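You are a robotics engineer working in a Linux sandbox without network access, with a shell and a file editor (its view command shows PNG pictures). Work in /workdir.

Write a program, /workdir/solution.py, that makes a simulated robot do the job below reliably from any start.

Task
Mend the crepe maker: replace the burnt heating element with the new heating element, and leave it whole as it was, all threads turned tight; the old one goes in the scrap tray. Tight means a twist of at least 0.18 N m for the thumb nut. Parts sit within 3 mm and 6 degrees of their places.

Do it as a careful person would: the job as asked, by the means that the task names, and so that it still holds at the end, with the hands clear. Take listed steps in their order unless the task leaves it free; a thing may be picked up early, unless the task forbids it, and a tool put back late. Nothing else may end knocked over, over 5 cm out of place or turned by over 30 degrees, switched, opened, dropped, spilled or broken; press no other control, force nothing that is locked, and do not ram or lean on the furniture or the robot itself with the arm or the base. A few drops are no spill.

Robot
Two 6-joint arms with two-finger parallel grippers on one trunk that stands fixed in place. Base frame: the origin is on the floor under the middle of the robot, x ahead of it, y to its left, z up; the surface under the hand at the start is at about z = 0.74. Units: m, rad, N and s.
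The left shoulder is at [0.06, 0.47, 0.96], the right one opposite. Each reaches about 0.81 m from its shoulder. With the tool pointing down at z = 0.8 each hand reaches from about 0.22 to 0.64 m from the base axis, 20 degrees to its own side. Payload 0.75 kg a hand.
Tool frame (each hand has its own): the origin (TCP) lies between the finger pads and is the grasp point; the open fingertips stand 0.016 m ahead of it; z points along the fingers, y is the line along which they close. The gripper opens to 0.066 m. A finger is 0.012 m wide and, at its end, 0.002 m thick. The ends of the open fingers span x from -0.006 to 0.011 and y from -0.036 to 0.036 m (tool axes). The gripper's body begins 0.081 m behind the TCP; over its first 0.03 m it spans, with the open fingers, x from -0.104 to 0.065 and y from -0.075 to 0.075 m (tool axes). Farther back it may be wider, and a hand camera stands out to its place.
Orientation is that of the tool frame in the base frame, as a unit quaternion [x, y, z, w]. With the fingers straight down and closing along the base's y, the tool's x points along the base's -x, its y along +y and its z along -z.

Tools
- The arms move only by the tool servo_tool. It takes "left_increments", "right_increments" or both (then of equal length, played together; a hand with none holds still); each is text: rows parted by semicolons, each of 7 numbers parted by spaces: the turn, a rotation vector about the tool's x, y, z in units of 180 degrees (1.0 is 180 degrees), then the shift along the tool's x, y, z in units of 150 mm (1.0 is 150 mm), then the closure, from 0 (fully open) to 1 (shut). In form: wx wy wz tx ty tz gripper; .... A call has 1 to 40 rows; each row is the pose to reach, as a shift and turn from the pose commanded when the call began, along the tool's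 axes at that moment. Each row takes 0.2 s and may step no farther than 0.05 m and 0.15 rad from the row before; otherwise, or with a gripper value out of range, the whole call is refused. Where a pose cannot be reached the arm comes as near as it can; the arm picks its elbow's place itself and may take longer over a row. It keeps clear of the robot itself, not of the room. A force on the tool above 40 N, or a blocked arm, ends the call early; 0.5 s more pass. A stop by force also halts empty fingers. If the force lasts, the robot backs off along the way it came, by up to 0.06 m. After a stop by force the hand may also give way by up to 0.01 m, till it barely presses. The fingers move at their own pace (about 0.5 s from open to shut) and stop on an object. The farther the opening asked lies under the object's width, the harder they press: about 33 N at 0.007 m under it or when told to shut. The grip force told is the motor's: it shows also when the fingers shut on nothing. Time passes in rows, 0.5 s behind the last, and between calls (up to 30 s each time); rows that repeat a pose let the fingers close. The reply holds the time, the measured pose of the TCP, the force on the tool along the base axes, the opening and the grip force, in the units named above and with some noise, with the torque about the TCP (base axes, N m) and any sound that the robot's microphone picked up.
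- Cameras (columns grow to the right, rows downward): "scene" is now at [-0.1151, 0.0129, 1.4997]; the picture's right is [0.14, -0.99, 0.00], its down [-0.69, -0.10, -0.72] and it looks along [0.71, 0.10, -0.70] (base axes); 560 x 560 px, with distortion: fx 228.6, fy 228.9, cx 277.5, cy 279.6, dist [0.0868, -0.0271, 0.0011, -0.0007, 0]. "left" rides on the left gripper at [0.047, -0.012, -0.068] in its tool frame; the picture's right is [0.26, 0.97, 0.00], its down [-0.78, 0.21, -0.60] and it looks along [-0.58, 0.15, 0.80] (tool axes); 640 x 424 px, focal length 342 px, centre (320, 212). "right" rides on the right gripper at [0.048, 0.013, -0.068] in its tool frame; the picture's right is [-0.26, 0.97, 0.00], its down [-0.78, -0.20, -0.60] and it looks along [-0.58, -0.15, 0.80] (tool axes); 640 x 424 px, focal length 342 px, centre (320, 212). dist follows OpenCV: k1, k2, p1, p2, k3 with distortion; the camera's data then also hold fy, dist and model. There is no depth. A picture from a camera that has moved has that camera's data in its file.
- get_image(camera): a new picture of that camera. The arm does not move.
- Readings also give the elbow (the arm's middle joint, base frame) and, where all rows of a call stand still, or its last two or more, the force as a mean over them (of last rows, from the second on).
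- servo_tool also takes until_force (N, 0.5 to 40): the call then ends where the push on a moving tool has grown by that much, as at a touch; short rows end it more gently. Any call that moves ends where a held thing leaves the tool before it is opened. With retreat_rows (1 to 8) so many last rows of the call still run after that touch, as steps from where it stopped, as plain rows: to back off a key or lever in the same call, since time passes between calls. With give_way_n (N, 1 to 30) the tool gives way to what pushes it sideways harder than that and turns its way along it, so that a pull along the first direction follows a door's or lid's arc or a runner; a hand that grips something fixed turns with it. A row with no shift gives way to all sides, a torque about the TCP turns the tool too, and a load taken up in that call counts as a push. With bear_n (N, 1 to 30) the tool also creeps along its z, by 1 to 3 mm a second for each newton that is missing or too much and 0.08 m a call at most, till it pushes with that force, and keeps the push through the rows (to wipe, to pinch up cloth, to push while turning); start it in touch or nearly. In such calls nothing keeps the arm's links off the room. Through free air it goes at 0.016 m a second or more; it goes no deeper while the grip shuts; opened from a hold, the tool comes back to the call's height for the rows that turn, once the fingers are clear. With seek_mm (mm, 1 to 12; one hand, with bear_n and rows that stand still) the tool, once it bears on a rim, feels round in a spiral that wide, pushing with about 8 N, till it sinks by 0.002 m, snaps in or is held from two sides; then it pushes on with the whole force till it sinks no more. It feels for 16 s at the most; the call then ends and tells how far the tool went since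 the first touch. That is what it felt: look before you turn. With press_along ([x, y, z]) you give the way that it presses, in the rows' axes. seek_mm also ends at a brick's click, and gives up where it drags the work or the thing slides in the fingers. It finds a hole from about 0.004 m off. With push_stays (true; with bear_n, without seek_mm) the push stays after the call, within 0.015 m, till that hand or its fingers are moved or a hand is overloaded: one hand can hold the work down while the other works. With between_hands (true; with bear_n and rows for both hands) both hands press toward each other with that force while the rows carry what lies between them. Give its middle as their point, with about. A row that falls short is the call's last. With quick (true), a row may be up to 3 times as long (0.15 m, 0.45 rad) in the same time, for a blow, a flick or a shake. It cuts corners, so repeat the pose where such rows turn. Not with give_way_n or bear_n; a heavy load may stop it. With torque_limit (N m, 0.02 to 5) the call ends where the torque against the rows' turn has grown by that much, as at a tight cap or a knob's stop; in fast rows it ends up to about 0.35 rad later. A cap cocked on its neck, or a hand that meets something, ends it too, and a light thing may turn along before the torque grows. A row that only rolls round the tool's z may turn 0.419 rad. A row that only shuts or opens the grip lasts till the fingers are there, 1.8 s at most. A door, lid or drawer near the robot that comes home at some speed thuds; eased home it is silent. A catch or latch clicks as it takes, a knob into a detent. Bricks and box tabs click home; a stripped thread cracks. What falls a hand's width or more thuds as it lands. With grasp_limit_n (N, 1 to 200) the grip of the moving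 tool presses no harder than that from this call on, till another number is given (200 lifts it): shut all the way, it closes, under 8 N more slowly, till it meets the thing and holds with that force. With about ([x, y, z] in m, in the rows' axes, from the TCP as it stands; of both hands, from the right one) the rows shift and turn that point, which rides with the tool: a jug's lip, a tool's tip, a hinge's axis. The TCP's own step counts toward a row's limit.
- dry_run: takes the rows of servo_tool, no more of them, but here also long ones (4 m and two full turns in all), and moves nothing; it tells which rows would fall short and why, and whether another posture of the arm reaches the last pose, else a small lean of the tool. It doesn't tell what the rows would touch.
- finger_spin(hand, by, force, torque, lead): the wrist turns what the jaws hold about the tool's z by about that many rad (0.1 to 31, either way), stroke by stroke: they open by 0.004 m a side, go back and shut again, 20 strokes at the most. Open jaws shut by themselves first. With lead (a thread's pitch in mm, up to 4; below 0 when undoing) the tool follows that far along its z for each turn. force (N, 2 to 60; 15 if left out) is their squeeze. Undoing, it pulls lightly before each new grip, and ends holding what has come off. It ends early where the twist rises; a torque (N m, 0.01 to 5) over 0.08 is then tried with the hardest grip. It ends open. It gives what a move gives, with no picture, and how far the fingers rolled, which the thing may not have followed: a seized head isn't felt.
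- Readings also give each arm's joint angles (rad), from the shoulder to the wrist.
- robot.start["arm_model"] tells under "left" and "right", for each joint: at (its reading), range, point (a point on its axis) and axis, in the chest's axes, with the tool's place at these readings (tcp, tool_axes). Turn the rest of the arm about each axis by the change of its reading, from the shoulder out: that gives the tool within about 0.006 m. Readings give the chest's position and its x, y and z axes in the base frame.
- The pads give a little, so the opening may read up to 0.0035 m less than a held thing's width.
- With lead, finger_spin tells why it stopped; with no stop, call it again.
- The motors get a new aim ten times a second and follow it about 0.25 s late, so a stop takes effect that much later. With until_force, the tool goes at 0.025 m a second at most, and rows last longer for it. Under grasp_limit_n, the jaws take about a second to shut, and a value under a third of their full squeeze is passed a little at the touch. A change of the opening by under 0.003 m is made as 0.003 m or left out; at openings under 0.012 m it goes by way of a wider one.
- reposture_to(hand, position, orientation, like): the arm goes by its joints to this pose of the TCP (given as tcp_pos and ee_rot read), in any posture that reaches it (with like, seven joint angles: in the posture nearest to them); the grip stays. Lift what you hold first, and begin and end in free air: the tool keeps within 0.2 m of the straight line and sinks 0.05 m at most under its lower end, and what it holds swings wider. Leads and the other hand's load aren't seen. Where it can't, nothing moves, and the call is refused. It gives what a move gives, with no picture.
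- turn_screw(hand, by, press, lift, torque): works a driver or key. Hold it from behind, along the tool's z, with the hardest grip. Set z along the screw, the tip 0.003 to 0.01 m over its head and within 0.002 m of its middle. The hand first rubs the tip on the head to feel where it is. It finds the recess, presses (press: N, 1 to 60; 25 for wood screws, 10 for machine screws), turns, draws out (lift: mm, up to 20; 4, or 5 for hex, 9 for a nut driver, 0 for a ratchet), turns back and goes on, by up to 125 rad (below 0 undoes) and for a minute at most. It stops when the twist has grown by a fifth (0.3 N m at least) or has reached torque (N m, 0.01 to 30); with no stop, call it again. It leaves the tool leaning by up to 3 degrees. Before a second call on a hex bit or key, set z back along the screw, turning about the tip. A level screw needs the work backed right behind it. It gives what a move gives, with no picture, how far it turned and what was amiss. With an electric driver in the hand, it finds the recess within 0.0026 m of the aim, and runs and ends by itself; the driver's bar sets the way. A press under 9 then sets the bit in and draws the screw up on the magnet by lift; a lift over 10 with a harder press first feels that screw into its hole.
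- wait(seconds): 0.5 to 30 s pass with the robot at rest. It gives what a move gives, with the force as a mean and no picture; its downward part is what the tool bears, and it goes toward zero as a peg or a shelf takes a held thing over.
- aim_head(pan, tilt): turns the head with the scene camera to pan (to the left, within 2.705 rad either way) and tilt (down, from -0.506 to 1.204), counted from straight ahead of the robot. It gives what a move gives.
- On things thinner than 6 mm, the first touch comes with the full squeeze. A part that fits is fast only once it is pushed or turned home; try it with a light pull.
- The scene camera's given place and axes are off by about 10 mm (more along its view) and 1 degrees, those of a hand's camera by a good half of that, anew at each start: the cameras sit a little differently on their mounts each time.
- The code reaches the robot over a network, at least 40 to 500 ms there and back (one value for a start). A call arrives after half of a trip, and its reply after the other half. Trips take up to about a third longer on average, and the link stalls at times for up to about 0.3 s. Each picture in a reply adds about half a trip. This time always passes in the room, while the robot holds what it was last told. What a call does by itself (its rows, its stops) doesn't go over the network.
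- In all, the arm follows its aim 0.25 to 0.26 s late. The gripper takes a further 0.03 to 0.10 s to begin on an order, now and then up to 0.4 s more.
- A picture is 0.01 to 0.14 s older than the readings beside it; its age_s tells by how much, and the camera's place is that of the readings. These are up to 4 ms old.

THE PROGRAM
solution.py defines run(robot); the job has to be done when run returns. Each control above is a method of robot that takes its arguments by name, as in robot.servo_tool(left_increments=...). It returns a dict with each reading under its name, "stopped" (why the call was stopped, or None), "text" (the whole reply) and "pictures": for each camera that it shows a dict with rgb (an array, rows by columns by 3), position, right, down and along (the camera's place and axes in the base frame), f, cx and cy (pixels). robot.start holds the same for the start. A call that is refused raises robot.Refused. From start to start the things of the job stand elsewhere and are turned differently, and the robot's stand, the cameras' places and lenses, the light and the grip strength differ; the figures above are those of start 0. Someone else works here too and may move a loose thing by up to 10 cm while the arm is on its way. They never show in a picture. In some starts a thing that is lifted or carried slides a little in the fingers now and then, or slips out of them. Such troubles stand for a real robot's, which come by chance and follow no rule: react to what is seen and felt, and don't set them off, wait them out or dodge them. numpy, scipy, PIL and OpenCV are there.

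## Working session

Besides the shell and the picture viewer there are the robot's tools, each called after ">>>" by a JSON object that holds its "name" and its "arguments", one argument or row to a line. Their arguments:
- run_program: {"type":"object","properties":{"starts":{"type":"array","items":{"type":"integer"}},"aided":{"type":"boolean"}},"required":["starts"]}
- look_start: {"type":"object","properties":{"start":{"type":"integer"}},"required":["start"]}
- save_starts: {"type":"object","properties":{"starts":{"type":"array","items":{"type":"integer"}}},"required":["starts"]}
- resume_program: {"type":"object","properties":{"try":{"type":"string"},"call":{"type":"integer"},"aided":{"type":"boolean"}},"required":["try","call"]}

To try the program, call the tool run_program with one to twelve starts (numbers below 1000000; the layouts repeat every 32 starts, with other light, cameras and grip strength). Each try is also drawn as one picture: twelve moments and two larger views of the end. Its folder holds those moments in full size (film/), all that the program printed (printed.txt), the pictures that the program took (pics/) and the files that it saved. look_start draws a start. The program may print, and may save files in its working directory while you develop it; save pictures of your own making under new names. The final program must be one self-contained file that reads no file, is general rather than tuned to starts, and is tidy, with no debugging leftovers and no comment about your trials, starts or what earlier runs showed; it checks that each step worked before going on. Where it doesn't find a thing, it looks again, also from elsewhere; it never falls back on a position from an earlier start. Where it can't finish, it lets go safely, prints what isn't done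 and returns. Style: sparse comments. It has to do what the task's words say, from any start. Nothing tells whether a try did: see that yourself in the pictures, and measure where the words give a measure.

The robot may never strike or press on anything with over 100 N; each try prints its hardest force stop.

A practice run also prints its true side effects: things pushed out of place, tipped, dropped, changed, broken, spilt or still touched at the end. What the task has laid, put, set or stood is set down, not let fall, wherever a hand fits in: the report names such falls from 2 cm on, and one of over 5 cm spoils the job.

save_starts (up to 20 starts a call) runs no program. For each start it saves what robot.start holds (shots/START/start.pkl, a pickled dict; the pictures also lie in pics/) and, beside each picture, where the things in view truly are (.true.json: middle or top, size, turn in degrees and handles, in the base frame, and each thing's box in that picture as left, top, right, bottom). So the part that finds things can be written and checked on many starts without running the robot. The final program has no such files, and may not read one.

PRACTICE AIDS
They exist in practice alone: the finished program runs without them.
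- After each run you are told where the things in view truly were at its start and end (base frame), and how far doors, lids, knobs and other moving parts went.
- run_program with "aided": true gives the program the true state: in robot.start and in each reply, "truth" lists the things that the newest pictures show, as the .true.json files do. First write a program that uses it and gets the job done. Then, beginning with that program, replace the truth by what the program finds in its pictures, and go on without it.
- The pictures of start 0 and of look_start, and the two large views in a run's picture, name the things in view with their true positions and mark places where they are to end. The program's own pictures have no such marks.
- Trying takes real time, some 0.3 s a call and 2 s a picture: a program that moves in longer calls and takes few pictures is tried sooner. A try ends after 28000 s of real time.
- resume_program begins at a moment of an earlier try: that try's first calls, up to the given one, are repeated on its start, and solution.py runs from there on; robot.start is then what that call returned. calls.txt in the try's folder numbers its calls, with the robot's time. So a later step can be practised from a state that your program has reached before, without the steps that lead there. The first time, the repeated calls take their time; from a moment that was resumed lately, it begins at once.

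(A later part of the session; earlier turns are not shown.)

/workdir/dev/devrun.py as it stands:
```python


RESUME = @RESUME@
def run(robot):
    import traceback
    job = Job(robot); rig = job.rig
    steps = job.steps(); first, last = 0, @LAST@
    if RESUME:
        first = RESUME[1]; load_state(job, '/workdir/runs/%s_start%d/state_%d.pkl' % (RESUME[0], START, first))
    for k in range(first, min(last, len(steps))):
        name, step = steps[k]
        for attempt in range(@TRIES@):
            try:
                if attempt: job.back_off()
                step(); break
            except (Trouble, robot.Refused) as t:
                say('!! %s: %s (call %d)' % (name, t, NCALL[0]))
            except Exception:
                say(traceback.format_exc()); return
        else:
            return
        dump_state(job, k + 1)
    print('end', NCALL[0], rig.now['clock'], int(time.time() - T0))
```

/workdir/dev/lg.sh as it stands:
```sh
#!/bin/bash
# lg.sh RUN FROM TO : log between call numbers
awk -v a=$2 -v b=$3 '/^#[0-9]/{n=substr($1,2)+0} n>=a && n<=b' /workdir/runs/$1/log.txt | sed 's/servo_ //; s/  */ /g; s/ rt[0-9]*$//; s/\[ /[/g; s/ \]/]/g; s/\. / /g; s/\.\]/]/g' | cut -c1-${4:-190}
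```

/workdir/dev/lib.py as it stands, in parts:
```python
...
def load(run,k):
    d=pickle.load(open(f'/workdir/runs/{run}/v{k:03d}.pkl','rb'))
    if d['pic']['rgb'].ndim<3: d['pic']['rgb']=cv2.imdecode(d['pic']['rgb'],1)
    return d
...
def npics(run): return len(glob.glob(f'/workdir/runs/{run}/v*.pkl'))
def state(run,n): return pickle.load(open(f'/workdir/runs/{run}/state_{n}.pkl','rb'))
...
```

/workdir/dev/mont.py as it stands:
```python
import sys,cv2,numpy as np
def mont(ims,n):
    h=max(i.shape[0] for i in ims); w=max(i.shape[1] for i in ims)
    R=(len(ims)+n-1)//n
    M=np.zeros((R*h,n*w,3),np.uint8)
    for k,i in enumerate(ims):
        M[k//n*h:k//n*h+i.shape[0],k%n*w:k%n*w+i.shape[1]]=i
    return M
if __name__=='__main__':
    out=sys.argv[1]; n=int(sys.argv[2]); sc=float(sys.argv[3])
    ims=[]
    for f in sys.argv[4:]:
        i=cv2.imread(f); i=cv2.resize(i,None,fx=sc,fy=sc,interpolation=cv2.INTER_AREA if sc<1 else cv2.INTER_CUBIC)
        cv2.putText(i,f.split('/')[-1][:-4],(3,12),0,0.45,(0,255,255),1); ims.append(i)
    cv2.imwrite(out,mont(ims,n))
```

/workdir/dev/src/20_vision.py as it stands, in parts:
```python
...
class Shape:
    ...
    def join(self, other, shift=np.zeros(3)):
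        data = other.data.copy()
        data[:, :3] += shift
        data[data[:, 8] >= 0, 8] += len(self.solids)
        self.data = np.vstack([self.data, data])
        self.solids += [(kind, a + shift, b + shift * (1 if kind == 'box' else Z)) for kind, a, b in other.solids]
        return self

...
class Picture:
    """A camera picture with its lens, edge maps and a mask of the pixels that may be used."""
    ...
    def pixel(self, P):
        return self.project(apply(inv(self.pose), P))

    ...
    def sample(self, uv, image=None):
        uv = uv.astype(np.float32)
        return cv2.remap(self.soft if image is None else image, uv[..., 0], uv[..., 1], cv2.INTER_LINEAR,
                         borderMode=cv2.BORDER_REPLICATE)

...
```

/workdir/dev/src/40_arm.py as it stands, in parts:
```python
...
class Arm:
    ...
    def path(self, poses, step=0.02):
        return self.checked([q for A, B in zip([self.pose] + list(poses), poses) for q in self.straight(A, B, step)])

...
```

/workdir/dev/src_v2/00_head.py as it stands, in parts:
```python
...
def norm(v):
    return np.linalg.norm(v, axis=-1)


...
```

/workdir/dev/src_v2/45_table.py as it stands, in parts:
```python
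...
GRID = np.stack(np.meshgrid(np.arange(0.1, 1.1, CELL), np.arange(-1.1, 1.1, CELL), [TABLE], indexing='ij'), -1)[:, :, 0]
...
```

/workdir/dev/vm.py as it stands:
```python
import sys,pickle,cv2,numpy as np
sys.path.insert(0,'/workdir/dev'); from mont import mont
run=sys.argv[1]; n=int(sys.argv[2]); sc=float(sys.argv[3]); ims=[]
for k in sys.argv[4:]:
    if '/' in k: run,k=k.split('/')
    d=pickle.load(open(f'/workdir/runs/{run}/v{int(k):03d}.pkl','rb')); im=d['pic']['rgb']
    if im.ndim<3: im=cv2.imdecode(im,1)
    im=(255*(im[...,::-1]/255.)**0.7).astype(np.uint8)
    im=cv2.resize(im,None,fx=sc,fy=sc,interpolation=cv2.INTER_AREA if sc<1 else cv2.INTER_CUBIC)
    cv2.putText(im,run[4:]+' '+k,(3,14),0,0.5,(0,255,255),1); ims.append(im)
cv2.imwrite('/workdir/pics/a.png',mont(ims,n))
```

```bash
cd /workdir/runs; for s in 39 44; do echo == $s; awk '/^STATE 2 /{p=1} /^STATE 3 /{p=0} p' 015_start$s/log.txt | grep "^spot\|\*\*\|pic " | awk '/pic /{printf "\n%s:",$3; next} /^spot/{printf " %s",$4; next} {printf " %s",$0}' | tr '\n' ';' | cut -c1-1500; echo; done; ../dev/lg.sh 015_start35 316 330 150 | grep -v "^maker"; ../dev/lg.sh 015_start50 14 35 150 | grep "table\|slide\|tow"; python3 - <<'EOF'
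import sys; sys.path.insert(0,'/workdir/dev')
from lib import *
for run in sorted(glob.glob('/workdir/runs/015*')):
    run=run.split('/')[-1]; last={}; out=[]
    for k in range(1,npics(run)+1):
        d=pickle.load(open(f'/workdir/runs/{run}/v{k:03d}.pkl','rb'))
        for t in d['truth'] or []:
            if t['name'] in('heating element','scrap tray') and 'centre' in t:
                c=np.r_[t['centre'],t['yaw']]
                if c[2]<.754 and (t['name'] not in last or norm(c[:2]-last[t['name']][:2])>.01): out.append('%d %s %s'%(k,t['name'][:4],c.tolist())); last[t['name']]=c
    print(run[9:],'; '.join(out))
EOF
```

```text
== 39
;26: 0.65 0.62 0.54 0.57 0.80;27: 0.41 ** !! lay the new element ready: the new element is not where it lay (call 102);28: 0.63 0.69;29: 0.95;30:;31:;32: 0.85;33: 0.87;34: ** !! lay the new element ready: the new element has slipped out of the fingers (call 127)

== 44
;14: 0.92;15: 0.93;16:;17:;18: 0.95;19: 0.15 ** !! lay the new element ready: the new element is not where it lay (call 53);20: 0.91;21: 0.88;22:;23:;24: 0.89;25: 0.87;26: ** !! lay the new element ready: the new element has slipped out of the fingers (call 80)

#316 620.9 left=2 L[375.8 244.4 832.3] F[-2.1, 1.8, 1.0] T[-0.2, -0.03, -0.02] op 19.5/33
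#317 622.0 left=1 L[376.1 244.3 832.4] F[-2.0, 0.3, 0.8] T[0.08, 0.02, -0.1] op 38.3/0
#318 623.2 left=2 L[376.8 243.9 866.5] F[0.5, 0.0, -3.6] T[-0.08, -0.06, 0.03] op 38.3/0
#319 pic 109 left
** seated clamp bar 0.99 [-0.1 0.3 -1.2 0 -0.8 -0.1] [-0.1 0.3 -1.2]
STATE 11 call 319 rt 2651
#320 629.2 left=22 L[433 469.8 802.3] F[0.5, -0.3, 2.5] T[0.07, 0.08, -0.04] op 45.5/0
#321 pic 110 left
spot inner thumb nut 0.25 38 [-1.4 13 0.2 -0 -0 0]
** !! screw the inner thumb nut tight: the inner thumb nut is not where it lay (call 321)
#322 631.5 left=2 right=2 L[433 469.9 801.2] F[1.9, 0.1, -0.2] T[-0.01, 0.07, 0.08] op 45.5/0 R[197.1 -701.7 986.9] F[-0.7, -0.3, -2.0] T[-0.09, -0.07
#323 633.6 left=7 L[430.4 470 927.5] F[-0.2, 1.5, -4.6] T[-0.01, -0.08, 0.0] op 45.5/0
#324 635.2 left=4 L[393.2 446.7 947] F[0.9, 0.7, -1.8] T[-0.09, -0.09, -0.05] op 45.5/0
#325 pic 111 left
spot inner thumb nut 0.97 59 [-1 0.6 -1.6 -0.1 -0.2 -0]
#326 639.2 left=10 L[505.5 433.5 796.5] F[1.0, -0.4, 2.0] T[-0.04, 0.04, 0.07] op 45.5/0
#327 pic 112 left
spot inner thumb nut 0.97 151 [-1.2 1.3 3.5 0 -0.1 0]
#328 641.8 left=3 L[512.6 436.1 767] F[-6.5, -0.9, 2.6] T[0.05, 0.06, 0.06] op 45.5/0
#329 642.9 left=1 L[507.6 437.6 764.1] F[8.3, -1.4, -2.8] T[0.05, 0.04, -0.08] op 45.5/0
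#330 643.9 left=1 L[510.3 436.9 767.2] F[-0.4, 0.3, -4.7] T[0.01, -0.07, 0.08] op 45.5/0
table: maker 0.93 241 [-18.1 -6.7 6.9 0.9 0.1 -0.8]
table [0.245 -0.65] [1.095 0.76] [array([450., -385., 740., 0., 0., 75]), array([480 , -110 , 740 , 0 , 0 , -3.7])]
slide [478.7 226.5 740 -0 -0 -56.3] [370 220 740 0 0 -90]
** tow 1 11 [-4 -8 4] [16.4, 0.7, -0.1]
slide [378.3 225.6 739.7 -0 -0 -91] [370 220 740 0 0 -90]
table: maker 0.95 260 [-14.5 -10.2 11.7 0 0.5 -0.2]
table [0.245 -0.655] [1.095 0.755] []
slide [378.3 225.6 739.7 -0 -0 -91] [370 220 740 0 0 -90]
table: maker 0.94 260 [-14.6 -9.9 11.4 0.1 0.5 -0.2]
table [0.245 -0.655] [1.095 0.755] []
32 1 heat [0.361, -0.095, 0.752, -8.0]; 1 scra [0.6, -0.17, 0.751, -90.0]
34 1 heat [0.345, -0.206, 0.752, 129.0]; 1 scra [0.6, -0.17, 0.751, -90.0]; 15 heat [0.377, -0.061, 0.752, -179.0]; 19 heat [0.582, 0.51, 0.752, -180.0]
35 1 heat [0.35, -0.211, 0.752, -178.0]; 1 scra [0.6, -0.27, 0.751, -90.0]; 22 heat [0.369, -0.067, 0.752, -91.0]; 26 heat [0.458, 0.467, 0.752, 90.0]
39 1 heat [0.472, -0.197, 0.752, 164.0]; 1 scra [0.7, -0.32, 0.751, -90.0]; 32 heat [0.471, -0.072, 0.752, -90.0]
41 1 heat [0.363, -0.225, 0.752, 68.0]; 1 scra [0.6, -0.32, 0.751, -90.0]; 20 heat [0.363, -0.063, 0.752, -151.0]; 24 heat [0.49, 0.425, 0.752, 90.0]
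44 1 heat [0.343, -0.243, 0.752, 121.0]; 1 scra [0.6, -0.37, 0.751, -90.0]; 18 heat [0.38, -0.098, 0.752, -60.0]; 19 heat [0.454, -0.141, 0.753, -60.0]; 24 heat [0.38, -0.098, 0.752, -61.0]
45 1 heat [0.367, -0.446, 0.752, 107.0]; 1 scra [0.6, -0.37, 0.751, -90.0]; 22 heat [0.32, -0.08, 0.752, -151.0]
48 1 heat [0.423, -0.258, 0.752, 68.0]; 1 scra [0.65, -0.37, 0.751, -90.0]; 20 heat [0.373, -0.115, 0.752, -180.0]; 24 heat [0.496, 0.416, 0.752, 89.0]
50 1 heat [0.46, -0.382, 0.752, 84.0]; 1 scra [0.479, -0.107, 0.751, -3.0]
53 1 heat [0.443, -0.2, 0.752, 78.0]; 1 scra [0.7, -0.27, 0.751, -90.0]; 18 heat [0.456, -0.054, 0.752, -151.0]; 22 heat [0.427, -0.109, 0.752, 179.0]; 26 heat [0.468, 0.478, 0.752, 89.0]
58 1 heat [0.38, -0.169, 0.752, 3.0]; 1 scra [0.6, -0.37, 0.751, -90.0]; 18 heat [0.356, -0.062, 0.752, -150.0]; 22 heat [0.481, 0.438, 0.752, 90.0]
62 1 heat [0.373, -0.128, 0.752, -82.0]; 1 scra [0.6, -0.22, 0.751, -90.0]; 12 heat [0.323, -0.074, 0.752, -83.0]; 17 heat [0.503, 0.451, 0.752, 130.0]
```

```bash
cd /workdir/dev; ls ../runs/015_start39/film | head -20; python3 - <<'EOF'
from lib import *
for r in ('34','48','53'): print(r,npics('015_start'+r))
EOF
../dev/lg.sh 015_start48 278 292 150 | grep "spot\|pic"; ../dev/lg.sh 015_start34 300 327 150 | grep "spot\|pic" | head -12;  ../dev/lg.sh 015_start53 96 106 150 | head -24
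```

```text
00_0s.png
01_16s.png
02_31s.png
03_53s.png
04_70s.png
05_88s.png
06_102s.png
07_122s.png
08_140s.png
09_167s.png
10_195s.png
11_234s.png
34 117
48 98
53 44
#282 pic 93 left
spot clamp bar 0.40 103 [-0.5 2.1 0.1 0.2 -0.2 2.5]
spot clamp bar 0.32 80 [1.2 -0.6 -1.2 0 -0.1 1.4]
spot clamp bar 0.44 111 [-2.5 -6.5 -5.5 0.2 -0.2 -1.2]
spot clamp bar 0.16 40 [3.7 -0.5 0.7 -0.1 -0.1 0.4]
spot clamp bar 0.21 45 [1.9 4 2.2 0 -0.2 -0.3]
#284 pic 94 left
spot clamp bar 0.16 41 [-0.1 -0.4 -0.5 -0.1 0 0.2]
spot clamp bar 0.24 19 [6.4 -3.3 -3.1 -0.1 -0.3 -1.1]
spot clamp bar 0.25 66 [1.8 0.9 -2.8 -0.1 0 2.7]
spot clamp bar 0.23 62 [5.5 -0.5 -0 0 0.1 -0.8]
spot clamp bar 0.55 108 [-3.7 -2 1.3 -0 0 0.6]
#286 pic 95 left
spot clamp bar 0.44 114 [-10.7 -2.3 -4.7 0.1 0.2 -0.2]
spot clamp bar 0.42 114 [5.7 -3.7 0.8 0.1 0.1 -0.2]
spot clamp bar 0.41 100 [7.1 -3.6 -0.6 0.1 0.2 -0.2]
spot clamp bar 0.43 96 [1.4 -3.4 -1.8 0.1 0.3 -0.2]
spot clamp bar 0.38 73 [-0.6 -3.4 -2.6 0.2 0.4 -0.1]
#288 pic 96 left
spot clamp bar 0.60 118 [1.9 0.1 -1.9 -0.3 0.2 2.4]
spot clamp bar 0.34 68 [0.8 -8.7 -5.1 0.1 0.5 2.2]
spot clamp bar 0.55 110 [-2.3 -4.3 1.2 0 -0.4 -1.6]
spot clamp bar 0.54 113 [-1 1.8 -2.5 -0.3 0.2 -5.6]
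spot clamp bar 0.35 83 [-1.4 -1.4 0.4 0.1 -0.5 -0.5]
#290 pic 97 left
spot clamp bar 0.35 65 [3.6 4.3 -4.6 -0.2 0.2 1.5]
spot clamp bar 0.37 71 [-4.6 2 0.1 0 -0.2 2.3]
spot clamp bar 0.40 90 [-0.7 -0.1 -0.8 -0.4 -0 2.5]
spot clamp bar 0.48 97 [1.3 4.5 1.8 -0.1 -0.5 2.2]
spot clamp bar 0.29 55 [-1.5 -0.7 -1.4 0.1 0.1 2.8]
#292 pic 98 left
spot clamp bar 0.54 70 [-9.4 20.3 -7.2 0 0.1 -3.1]
spot clamp bar 0.61 76 [-5.3 21.8 -3.8 -0 -0.1 4.8]
spot clamp bar 0.69 41 [-2.9 -24.5 -1.6 0 -0.1 -4.3]
#305 pic 106 left
spot inner thumb nut 0.64 45 [2.5 3.8 0.6 0 -0.1 0]
spot inner thumb nut 0.44 39 [-0.1 -1.2 1.2 -0.1 -0.3 -0]
spot inner thumb nut 0.52 25 [-9.8 5.2 -0.9 0 -0.1 0]
spot inner thumb nut 0.49 39 [5.3 -10.1 0.5 0.2 0.1 -0]
spot inner thumb nut 0.43 35 [-11.3 -6.5 1.1 0.1 -0 -0]
#307 pic 107 left
spot inner thumb nut 0.61 22 [-1.9 -3.8 -0.2 0.1 -0.2 0]
spot inner thumb nut 0.58 26 [-0 -10.6 0.9 0.1 0.1 0]
spot inner thumb nut 0.48 35 [3.2 -10.7 -1.1 0.1 0.1 -0]
spot inner thumb nut 0.52 38 [-0.2 -1.5 -1.4 -0.1 0 -0]
spot inner thumb nut 0.61 42 [-5.4 -14.9 -1.2 0 -0.1 0]
#96 202.3 left=31 L[455.3 356.9 879.4] F[2.3, -0.8, 0.6] T[0.08, 0.12, 0.06] op 40.5/0
#97 pic 34 left
spot left thumb nut 0.92 150 [-0.1 -0 -0.1 0.3 0 0]
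#98 203.6 left=1 L[452.2 356.9 878.7] F[7.7, -2.4, -0.9] T[0.09, 0.07, 0.06] op 40.5/0
risen 4.9
#99 207.5 left=16 L[452.9 357.9 879.4] F[-5.4, 1.4, 4.3] T[-0.03, -0.14, -0.15] op 26.8/32
#100 208.3 left=1 L[451.7 358.2 884] F[0.7, 0.2, -4.6] T[0.02, -0.08, -0.02] op 26.8/33
** lift 6 [0.7, 0.2, -4.6]
#101 210.0 left=3 L[451.2 358.1 912.2] F[-0.8, 0.5, -1.2] T[-0.01, -0.13, 0.02] op 0.0/22 stopped in row 3 (left hand): the held thing left the tool; 
** !! take the left thumb nut off: the left thumb nut has slipped out of the fingers (call 101)
#102 210.9 left=2 right=2 L[451.2 358.1 912.2] F[-0.8, 0.6, 0.3] T[0.0, -0.13, 0.06] op 0.0/22 R[200.2 -698.3 978.5] F[-0.8, -0.3, 1.1] T[0.02, 0.02, 
#103 211.9 left=1 L[451 358.2 912.2] F[-0.9, 0.4, -0.8] T[-0.01, -0.14, 0.06] op 47.9/0
#104 212.6 left=1 L[449.1 358.8 927.1] F[1.0, 1.1, -3.7] T[0.02, -0.1, -0.11] op 47.9/0
#105 215.8 left=13 L[425 351.1 936] F[-6.2, 1.4, -0.9] T[0.05, -0.09, 0.03] op 47.9/0
#106 pic 35 left
maker 0.90 465 12 [0.5 0.1 0 -0 0 0.3] [-0.5 0.1 -0.5 -0.1 0.4 0.3]
spot left thumb nut 0.56 38 [-1.6 -0.9 0.3 0.1 -0 -0]
spot left thumb nut 0.64 42 [0.2 1.1 -0.5 -0.1 -0.1 -0]
spot left thumb nut 0.41 26 [-2.2 -0.8 1.1 0 -0.1 0]
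spot left thumb nut 0.46 30 [0.9 -1.1 2.7 -0 0.1 -0]
spot left thumb nut 0.31 19 [-8 -10.6 -2.2 0.1 -0.1 0]
```

```bash
cd /workdir/dev; python3 vm.py 015_start48 3 0.8 93 96 98 015_start34/106 107 110 015_start53/35 36 015_start35/111; python3 - <<'EOF'
import cv2,numpy as np
a=cv2.imread('/workdir/pics/a.png'); f=cv2.imread('/workdir/runs/015_start39/film/11_234s.png'); print(f.shape)
f=cv2.resize(f,(512,int(512*f.shape[0]/f.shape[1]))); out=np.zeros((a.shape[0]+f.shape[0],a.shape[1],3),np.uint8); out[:a.shape[0]]=a; out[a.shape[0]:,:512]=f
import sys; sys.path.insert(0,'/workdir/dev'); from lib import *
st=state('015_start50',1); t=st['table']
k=[k for k in range(1,npics('015_start50')+1) if load('015_start50',k)['cam']=='scene'][-1]
pic=Picture(load('015_start50',k)['pic']); im=pic.sample(pic.pixel(GRID),pic.rgb)[...,::-1].copy(); im[t['room']==0]//=2; im[t['room']==0,0]=255
im=cv2.resize(im[::-1,::-1][40:],None,fx=2,fy=2); out[a.shape[0]:a.shape[0]+im.shape[0],512:512+im.shape[1]]=im[:f.shape[0]]
cv2.imwrite('/workdir/pics/a.png',out)
EOF
```

```text
(400, 640, 3)
```

View /workdir/pics/a.png

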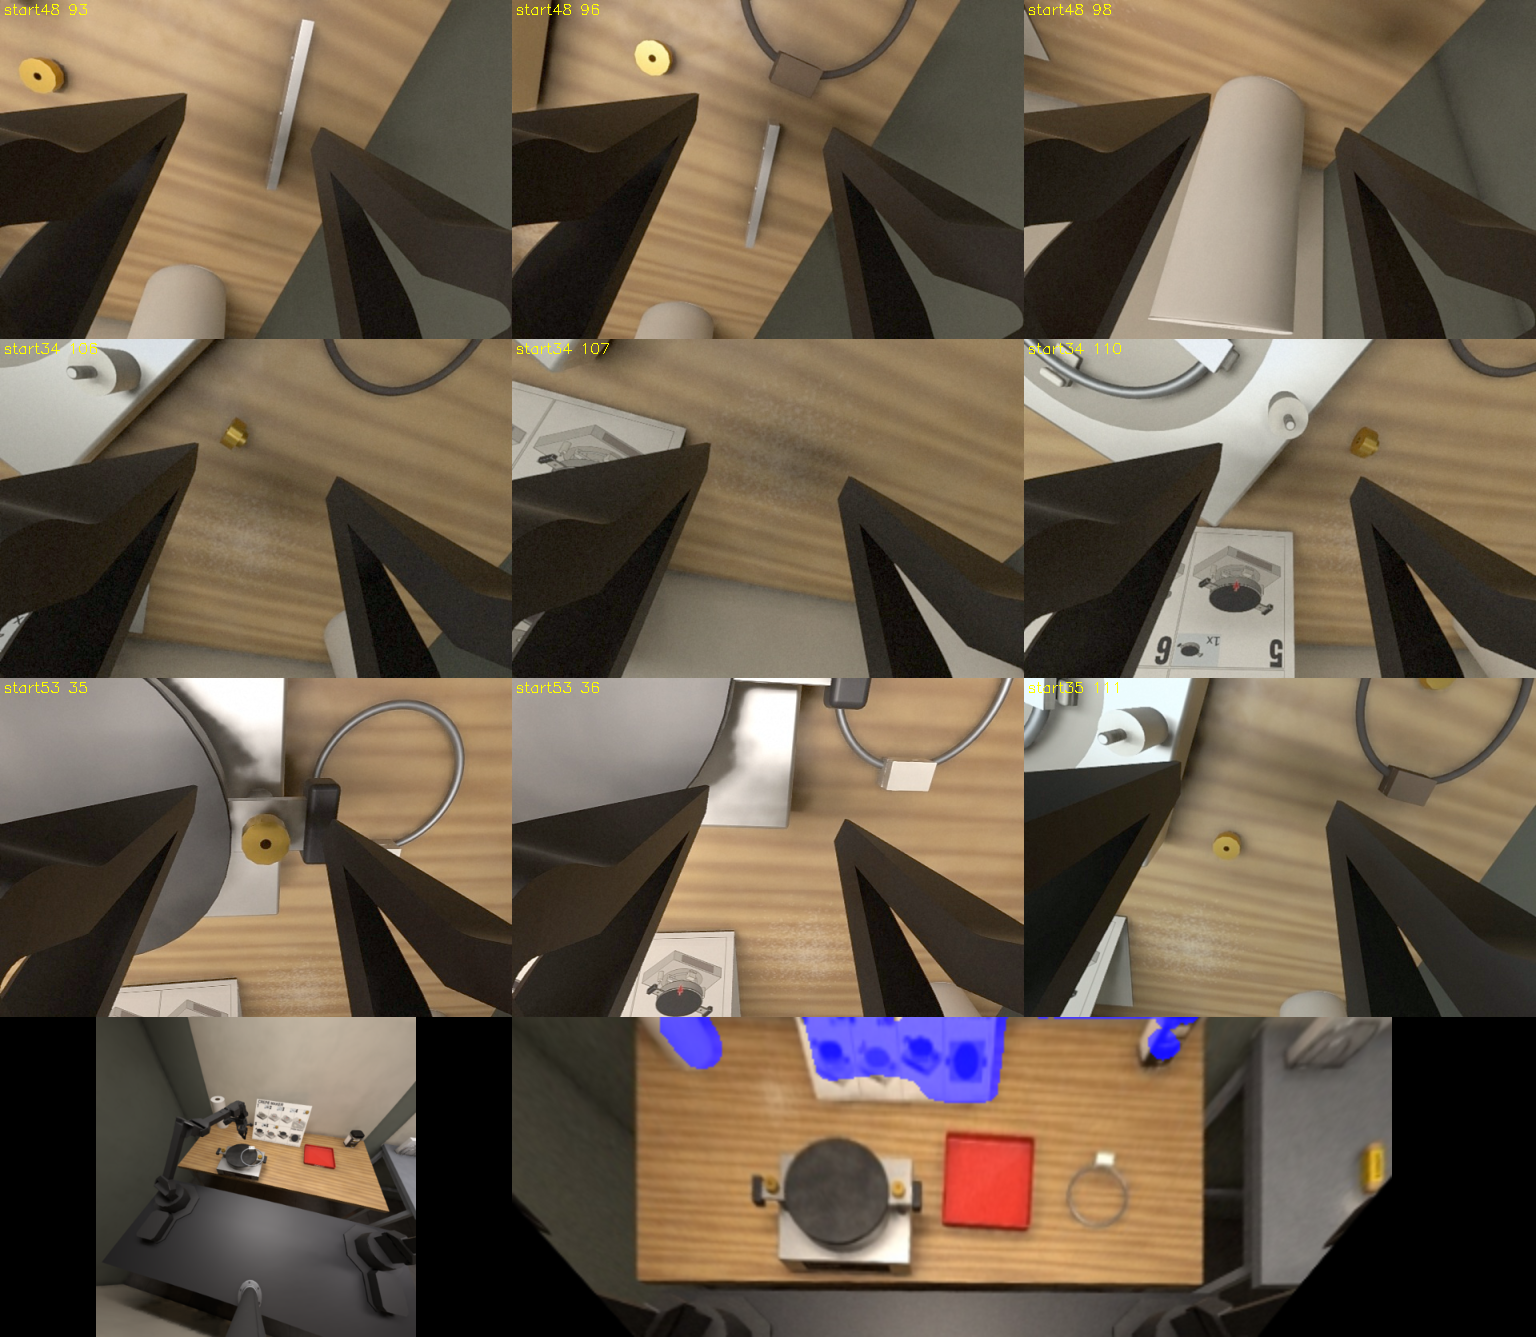

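```bash
cd /workdir/runs; for s in 34 35 41 48 58 62; do echo "== $s"; grep "^\*\* \(lift\|pull\|push\|tight\|seated\)\|^sunk\|^STATE" 015_start$s/log.txt | sed 's/array//g; s/  */ /g; s/\*\* //; s/STATE \([0-9]*\) call [0-9]* rt \([0-9]*\)/|\1:\2|/; s/\[[-0-9., ]*\]\]$//; s/(\[ */[/g; s/ *\])/]/g; s/thumb nut//; s/^lift \([0-9]*\) \[.*, \(.*\)\]/lift\1 \2/; s/^\(pu.. [0-9]*\) \[[^,]*,[^,]*, \([^]]*\)\]/\1 F\2/; s/^seated \([a-z ]*\) \(0...\) \[[^]]*\]/seated \2/' | tr '\n' ' ' | sed 's/  */ /g' | cut -c1-1500; echo; done
```

```text
== 34
|1:105| |2:161| |3:391| lift6 -4.4 |4:763| lift6 -4.0 |5:1107| |6:1285| lift6 -5.7 |7:1586| |8:1677| pull 12 F-7.0 [ 0.7 -0.5 2.5] pull 20 F-8.9 [ 0.7 -0.1 6.3] |9:1844| sunk [[0.3, -0.2, 7.1]] [ push 8 F8.6 [-0.4 0.3 0.4] taken push 16 F19.1 [-0.4 0.2 0.4] taken push 24 F28.2 [-0.4 0.2 0.5] taken seated 0.90 [0. 0. 0.1] |10:2144| sunk [[0.2, 0.4, 21.8]] [ sunk [[0.2, -0.8, 18.5]] [ sunk [[-0.2, -0.4, 7.3]] [ seated clamp bar 1.00 [-0.4 -0.1 -0.8 -0. -0.4 -0.2] [-0.4 -0.1 -0.8] |11:2465| 

== 35
|1:95| |2:372| |3:629| lift6 -5.0 |4:963| lift6 -4.6 |5:1326| |6:1477| lift6 -5.3 |7:1921| |8:2038| pull 12 F-6.8 [ 0.1 -0.5 2.7] pull 20 F-9.9 [ 0.4 -0.2 6.3] |9:2180| sunk [[-0.4, -0.4, 6.7]] [ push 8 F11.8 [-0.4 -0.3 0.4] taken push 16 F21.2 [-0.4 -0.4 0.2] taken push 24 F29.6 [-0.4 -0.3 0.3] taken seated 0.92 [ 0.1 -0.4 -1. ] |10:2416| sunk [[-1. , -0.8, 20.]] [ sunk [[-0.5, -0.5, 8.3]] [ seated 0.99 [-0.1 0.3 -1.2] |11:2651| sunk [[0.1, 0.2, 11.9]] [ sunk [[-0.3, -0.7, 6.4]] [ tight inner 8 0.47 0.08 0.3 |12:3233| sunk [[2.5, 0.2, 16.5], [-2.7, 1.5, 14.9]] [[-5.0, 1.8, -2.2], seated 0.91 [ 1.1 -0. -0.2] seated 0.74 [-0.1 0.3 -0.7] |13:3583| sunk [[-0.9, -1.2, 8.5]] [ sunk [[-1.5, -0.9, 6.5]] [ tight left 7 0.38 0.08 -0.1 |14:4179| sunk [[-0.9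, -0.3, 11.8]] [ sunk [[-1.3, 0.1, 5.8]] [ tight right 7 0.47 0.03 -0.3 |15:4743| |16:5110| 

== 41
|1:99| |2:388| |3:631| lift6 -4.1 |4:966| lift6 -4.9 |5:1304| |6:1458| lift6 -6.1 |7:1884| |8:2000| pull 12 F-7.0 [ 0.4 -0.9 3.3] pull 20 F-10.2 [ 0.4 -1. 6.4] |9:2163| sunk [[0.2, -0.2, 6.6]] [ push 8 F8.6 [0.5 0.4 0.3] taken push 16 F19.1 [0.3 0.4 0.4] taken push 24 F27.8 [0.3 0.4 0.5] taken seated 0.93 [ 1. 0.2 -1.2] |10:2403| sunk [[-0.2, -0. , 18.6]] [ sunk [[-0. , -0.4, 8.4]] [ seated clamp bar 1.00 [-0.1 -0.5 -1.1 -0.6 -1. -0.3] [-0.2 -0.4 -1.1] |11:2591| sunk [[0.1, 0.1, 11.8]] [ sunk [[-0.3, 0.4, 5.9]] [ tight inner 7 0.45 0.06 -0.1 |12:3091| sunk [[3.3, -0.6, 19.2], [-2.1, 1.5, 15.1]] [[-2.3, 2.7, 3.3], sunk [[3.1, -0.5, 15.8], [-2.1, 1. , 14.9]] [[-2.5, 1.2, -1.6], seated 0.76 [ 0.9 -0.4 1. ] seated 0.77 [-0.9 0.5 -0.8] |13:3490| sunk [[-0.7, -1. , 11.1]] [ sunk [[-1. , -0.1, 5.5]] [ tight left 7 0.55 0.07 -0.8 |14:4165| sunk [[-0.1, 0.2, 11.]] [ sunk [[-0.3, -0. , 5.9]] [ tight right 8 0.46 0.11 -0.5 |15:4774| |16:5147| 

== 48
|1:105| |2:369| |3:627| lift6 -4.3 |4:967| lift6 -4.8 |5:1347| |6:1496| lift6 -5.0 |7:1930| |8:2060| pull 12 F-7.5 [-0.2 -0. 1.5] pull 20 F-10.1 [ 0. -0.1 6.2] |9:2197| sunk [[0.6, -0.4, 7.6]] [ push 8 F6.7 [ 0.1 0.1 -0.5] taken push 16 F16.3 [-0.1 0.1 -0.4] taken push 24 F26.5 [-0.2 0.1 -0.3] taken seated 0.91 [-0.1 -0.1 -0.1] |10:2446| 

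== 58
|1:97| |2:264| |3:484| lift6 -4.4 |4:834| lift6 -4.0 |5:1175| |6:1323| lift6 -5.2 |7:1633| |8:1715| pull 12 F-8.0 [ 0.7 -1. 3.2] pull 20 F-10.4 [ 0.8 -0.7 6.9] |9:1898| sunk [[-0.6, -0.3, 8.3]] [ push 8 F6.9 [-0.4 -0.4 -0.2] taken push 16 F18.5 [-0.3 -0.3 -0.1] taken push 24 F29.2 [-0.3 -0.3 -0.2] taken seated 0.85 [-0.4 -0.5 0.4] |10:2134| sunk [[0.2, 1.2, 19.9]] [ sunk [[0.5, 1.3, 9.5]] [ sunk [[-0.5, 1.5, 8.1]] [ seated clamp bar 1.00 [-1.4 0.3 0.7 0.1 0.3 -0. ] [-1.4 0.3 0.7] |11:2456| sunk [[-0.5, -0.7, 12.6]] [ sunk [[-0.6, -0.6, 9.9]] [ sunk [[-0.3, -0.3, 6.4]] [ tight inner 7 0.44 0.04 0.1 |12:3010| sunk [[2.6, -0.6, 15.8], [-2.7, -1.1, 16.8]] [[-2.3, 0.8, -1.7], 

== 62
|1:94| |2:145| |3:390| lift6 -4.8 |4:734| lift6 -5.1 |5:1065| |6:1208| lift6 -4.3 |7:1514| |8:1593| pull 12 F-6.4 [ 0.8 -0.1 1.8] pull 20 F-9.6 [ 0.6 -0.6 5.6] |9:1699| sunk [[-0.1, -0.1, 8.]] [ push 8 F8.0 [-0.2 0.2 -0. ] taken push 16 F17.1 [-0.2 0.1 0. ] taken push 24 F25.9 [-0.2 0.2 0.2] taken seated 0.85 [ 0.1 -0.2 -0.5] |10:1961| sunk [[0.3, -1. , 19.]] [ sunk [[-0.3, -0. , 8.9]] [ seated clamp bar 1.00 [-0.3 0.1 -0.2 -0.7 -0.4 0.3] [-0.4 0.1 -0.2] |11:2193| sunk [[-0.4, 0.4, 10.9]] [ sunk [[-0.6, -0.2, 5.9]] [ tight inner 8 0.43 0.08 -0.4 |12:2810| sunk [[2.3, -0.6, 16.4], [-2.3, 0.3, 15.5]] [[-6.5, -0.1, -2.4], seated 0.83 [ 0.8 0.6 -0.1] seated 0.78 [-2.4 0.6 -1.4] |13:3072| sunk [[-0.7, -1.5, 9.9]] [ sunk [[-1.3, -1.3, 6.1]] [ tight left 7 0.41 0.07 -0.2 |14:3723| sunk [[-0.8, -1.3, 10.1]] [ sunk [[-1.3, -1. , 7.2]] [ tight right 7 0.4 0.01 -0.5 |15:4296| |16:4550| |17:4550| |18:4567| 
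```

```bash
cd /workdir/dev; ls; wc -l src/*; cat build.sh; cat src/00_head* src/10_kin*
```

```text
ba.py
base0.py
base1.py
build.sh
devhead.py
devrun.py
e.py
ecommon.py
exp.sh
fing.py
fric.py
inner.py
inner2.py
k.py
kerr.py
kerr2.py
kin.py
lay.py
lg.sh
lib.py
mk.pkl
mk.py
mont.py
sim.py
src
src_old
src_v2
stiff.py
sub.py
t1.py
t2.py
t3.py
t4.py
t5.py
t6.py
t7.py
tab.py
tab2.py
tables.pkl
vm.py
x1.py
z.py
   83 src/00_head.py
   50 src/10_kin.py
  273 src/20_vision.py
  102 src/30_shapes.py
  303 src/40_arm.py
   77 src/45_table.py
  151 src/50_planner.py
  151 src/55_looking.py
  213 src/60_handling.py
  117 src/65_nuts.py
  304 src/70_job.py
   18 src/90_run.py
 1842 total
#!/bin/bash
# usage: build.sh LAST TRIES [RESUME]   e.g. build.sh 99 3 "('020',5)"
cd /workdir/dev
( cat src/[0-8]*.py devhead.py; sed "s/@LAST@/$1/; s/@TRIES@/$2/; s/@RESUME@/${3:-None}/" devrun.py ) > ../solution.py
python3 -m py_compile ../solution.py
"""Replaces the heating element of a crepe maker with two soft arms, guided by the hand cameras."""
import cv2
import numpy as np
from scipy.optimize import least_squares
from scipy.spatial.transform import Rotation

MM = 1e-3
DEG = np.pi / 180
TABLE = 0.74
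SIDE = {'left': 1.0, 'right': -1.0}
X, Y, Z = np.eye(3)


# ---------------------------------------------------------------- poses

def tf(p=(0, 0, 0), w=(0, 0, 0)):
    T = np.eye(4)
    T[:3, :3] = cv2.Rodrigues(np.array(w, float))[0]
    T[:3, 3] = p
    return T


def inv(T):
    out = np.eye(4)
    out[:3, :3] = T[:3, :3].T
    out[:3, 3] = -T[:3, :3].T @ T[:3, 3]
    return out


def rx(a):
    return tf(w=(a, 0, 0))


def ry(a):
    return tf(w=(0, a, 0))


def rz(a):
    return tf(w=(0, 0, a))


def up(z):
    return tf((0, 0, z))


def rotvec(T):
    return Rotation.from_matrix(T[:3, :3]).as_rotvec()


def twist(T):
    return np.r_[T[:3, 3], rotvec(T)]


def apply(T, P):
    return np.asarray(P, float) @ T[:3, :3].T + T[:3, 3]


def norm(v):
    return np.linalg.norm(v, axis=-1)


def unit(v):
    return v / (norm(v)[..., None] + 1e-12)


def wrap(a):
    return (a + np.pi) % (2 * np.pi) - np.pi


def yaw_of(T):
    return np.arctan2(T[1, 0] - T[0, 1], T[0, 0] + T[1, 1])


def tilt_of(T):
    return np.arccos(np.clip(abs(T[2, 2]), 0, 1))


def flat(x, y, z, yaw):
    return tf((x, y, z), (0, 0, yaw))


def blend(A, B, t):
    return tf((B - A)[:3, 3] * t) @ A @ tf(w=rotvec(inv(A) @ B) * t)


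# ---------------------------------------------------------------- arm geometry

LOW = np.array([-3.0, -1.75, 0.2, -2.4, 0.2, -3.0])
HIGH = np.array([3.0, 1.2, 3.05, 2.4, 2.17, 3.0])
UPPER, FORE, HAND = np.array([0.05955, 0, 0.3]), 0.3, 0.1998


def shoulder(side):
    return np.array([0.06, 0.47 * side, 0.96])


def links(side, q):
    A = [tf(shoulder(side), (0, 0, -side * q[0]))]
    A.append(A[-1] @ ry(q[1]))
    A.append(A[-1] @ tf(UPPER, (0, q[2], 0)))
    A.append(A[-1] @ tf((0, 0, FORE), (0, 0, -side * q[3])))
    A.append(A[-1] @ ry(q[4]))
    A.append(A[-1] @ tf((0, 0, HAND), (0, 0, -side * q[5])))
    return A


def forward(side, q):
    return links(side, q)[-1]


def jacobian(side, q):
    A = links(side, q)
    axes = np.array([T[:3, 1] if i in (1, 2, 4) else -side * T[:3, 2] for i, T in enumerate(A)])
    return np.c_[np.cross(axes, [(A[-1] - T)[:3, 3] for T in A]), axes].T


def inverse(side, T):
    """Joints for a tool pose, elbow up; NaN where the wrist is out of reach."""
    w = T[:3, 3] - HAND * T[:3, 2] - shoulder(side)
    upper, crook = norm(UPPER), np.arctan2(UPPER[0], UPPER[2])
    cosine = (w @ w - upper ** 2 - FORE ** 2) / (2 * upper * FORE)
    if abs(cosine) > 1:
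        return np.full(6, np.nan)
    bend, waist = np.arccos(cosine), np.arctan2(w[1], w[0])
    lift = np.arctan2(norm(w[:2]), w[2]) - np.arctan2(FORE * np.sin(bend), upper + FORE * cosine) - crook
    R = inv(rz(waist) @ ry(lift + bend + crook)) @ T
    return np.array([-side * waist, lift, bend + crook, -side * np.arctan2(R[1, 2], R[0, 2]),
                     np.arccos(np.clip(R[2, 2], -1, 1)), -side * np.arctan2(R[2, 1], -R[2, 0])])


def down(p, yaw=0.0, pitch=0.0):
    """Fingers down. At yaw 0 they close along y and the camera looks along +x; pitch tips them that way."""
    return tf(p) @ rz(yaw) @ ry(np.pi - pitch)
```

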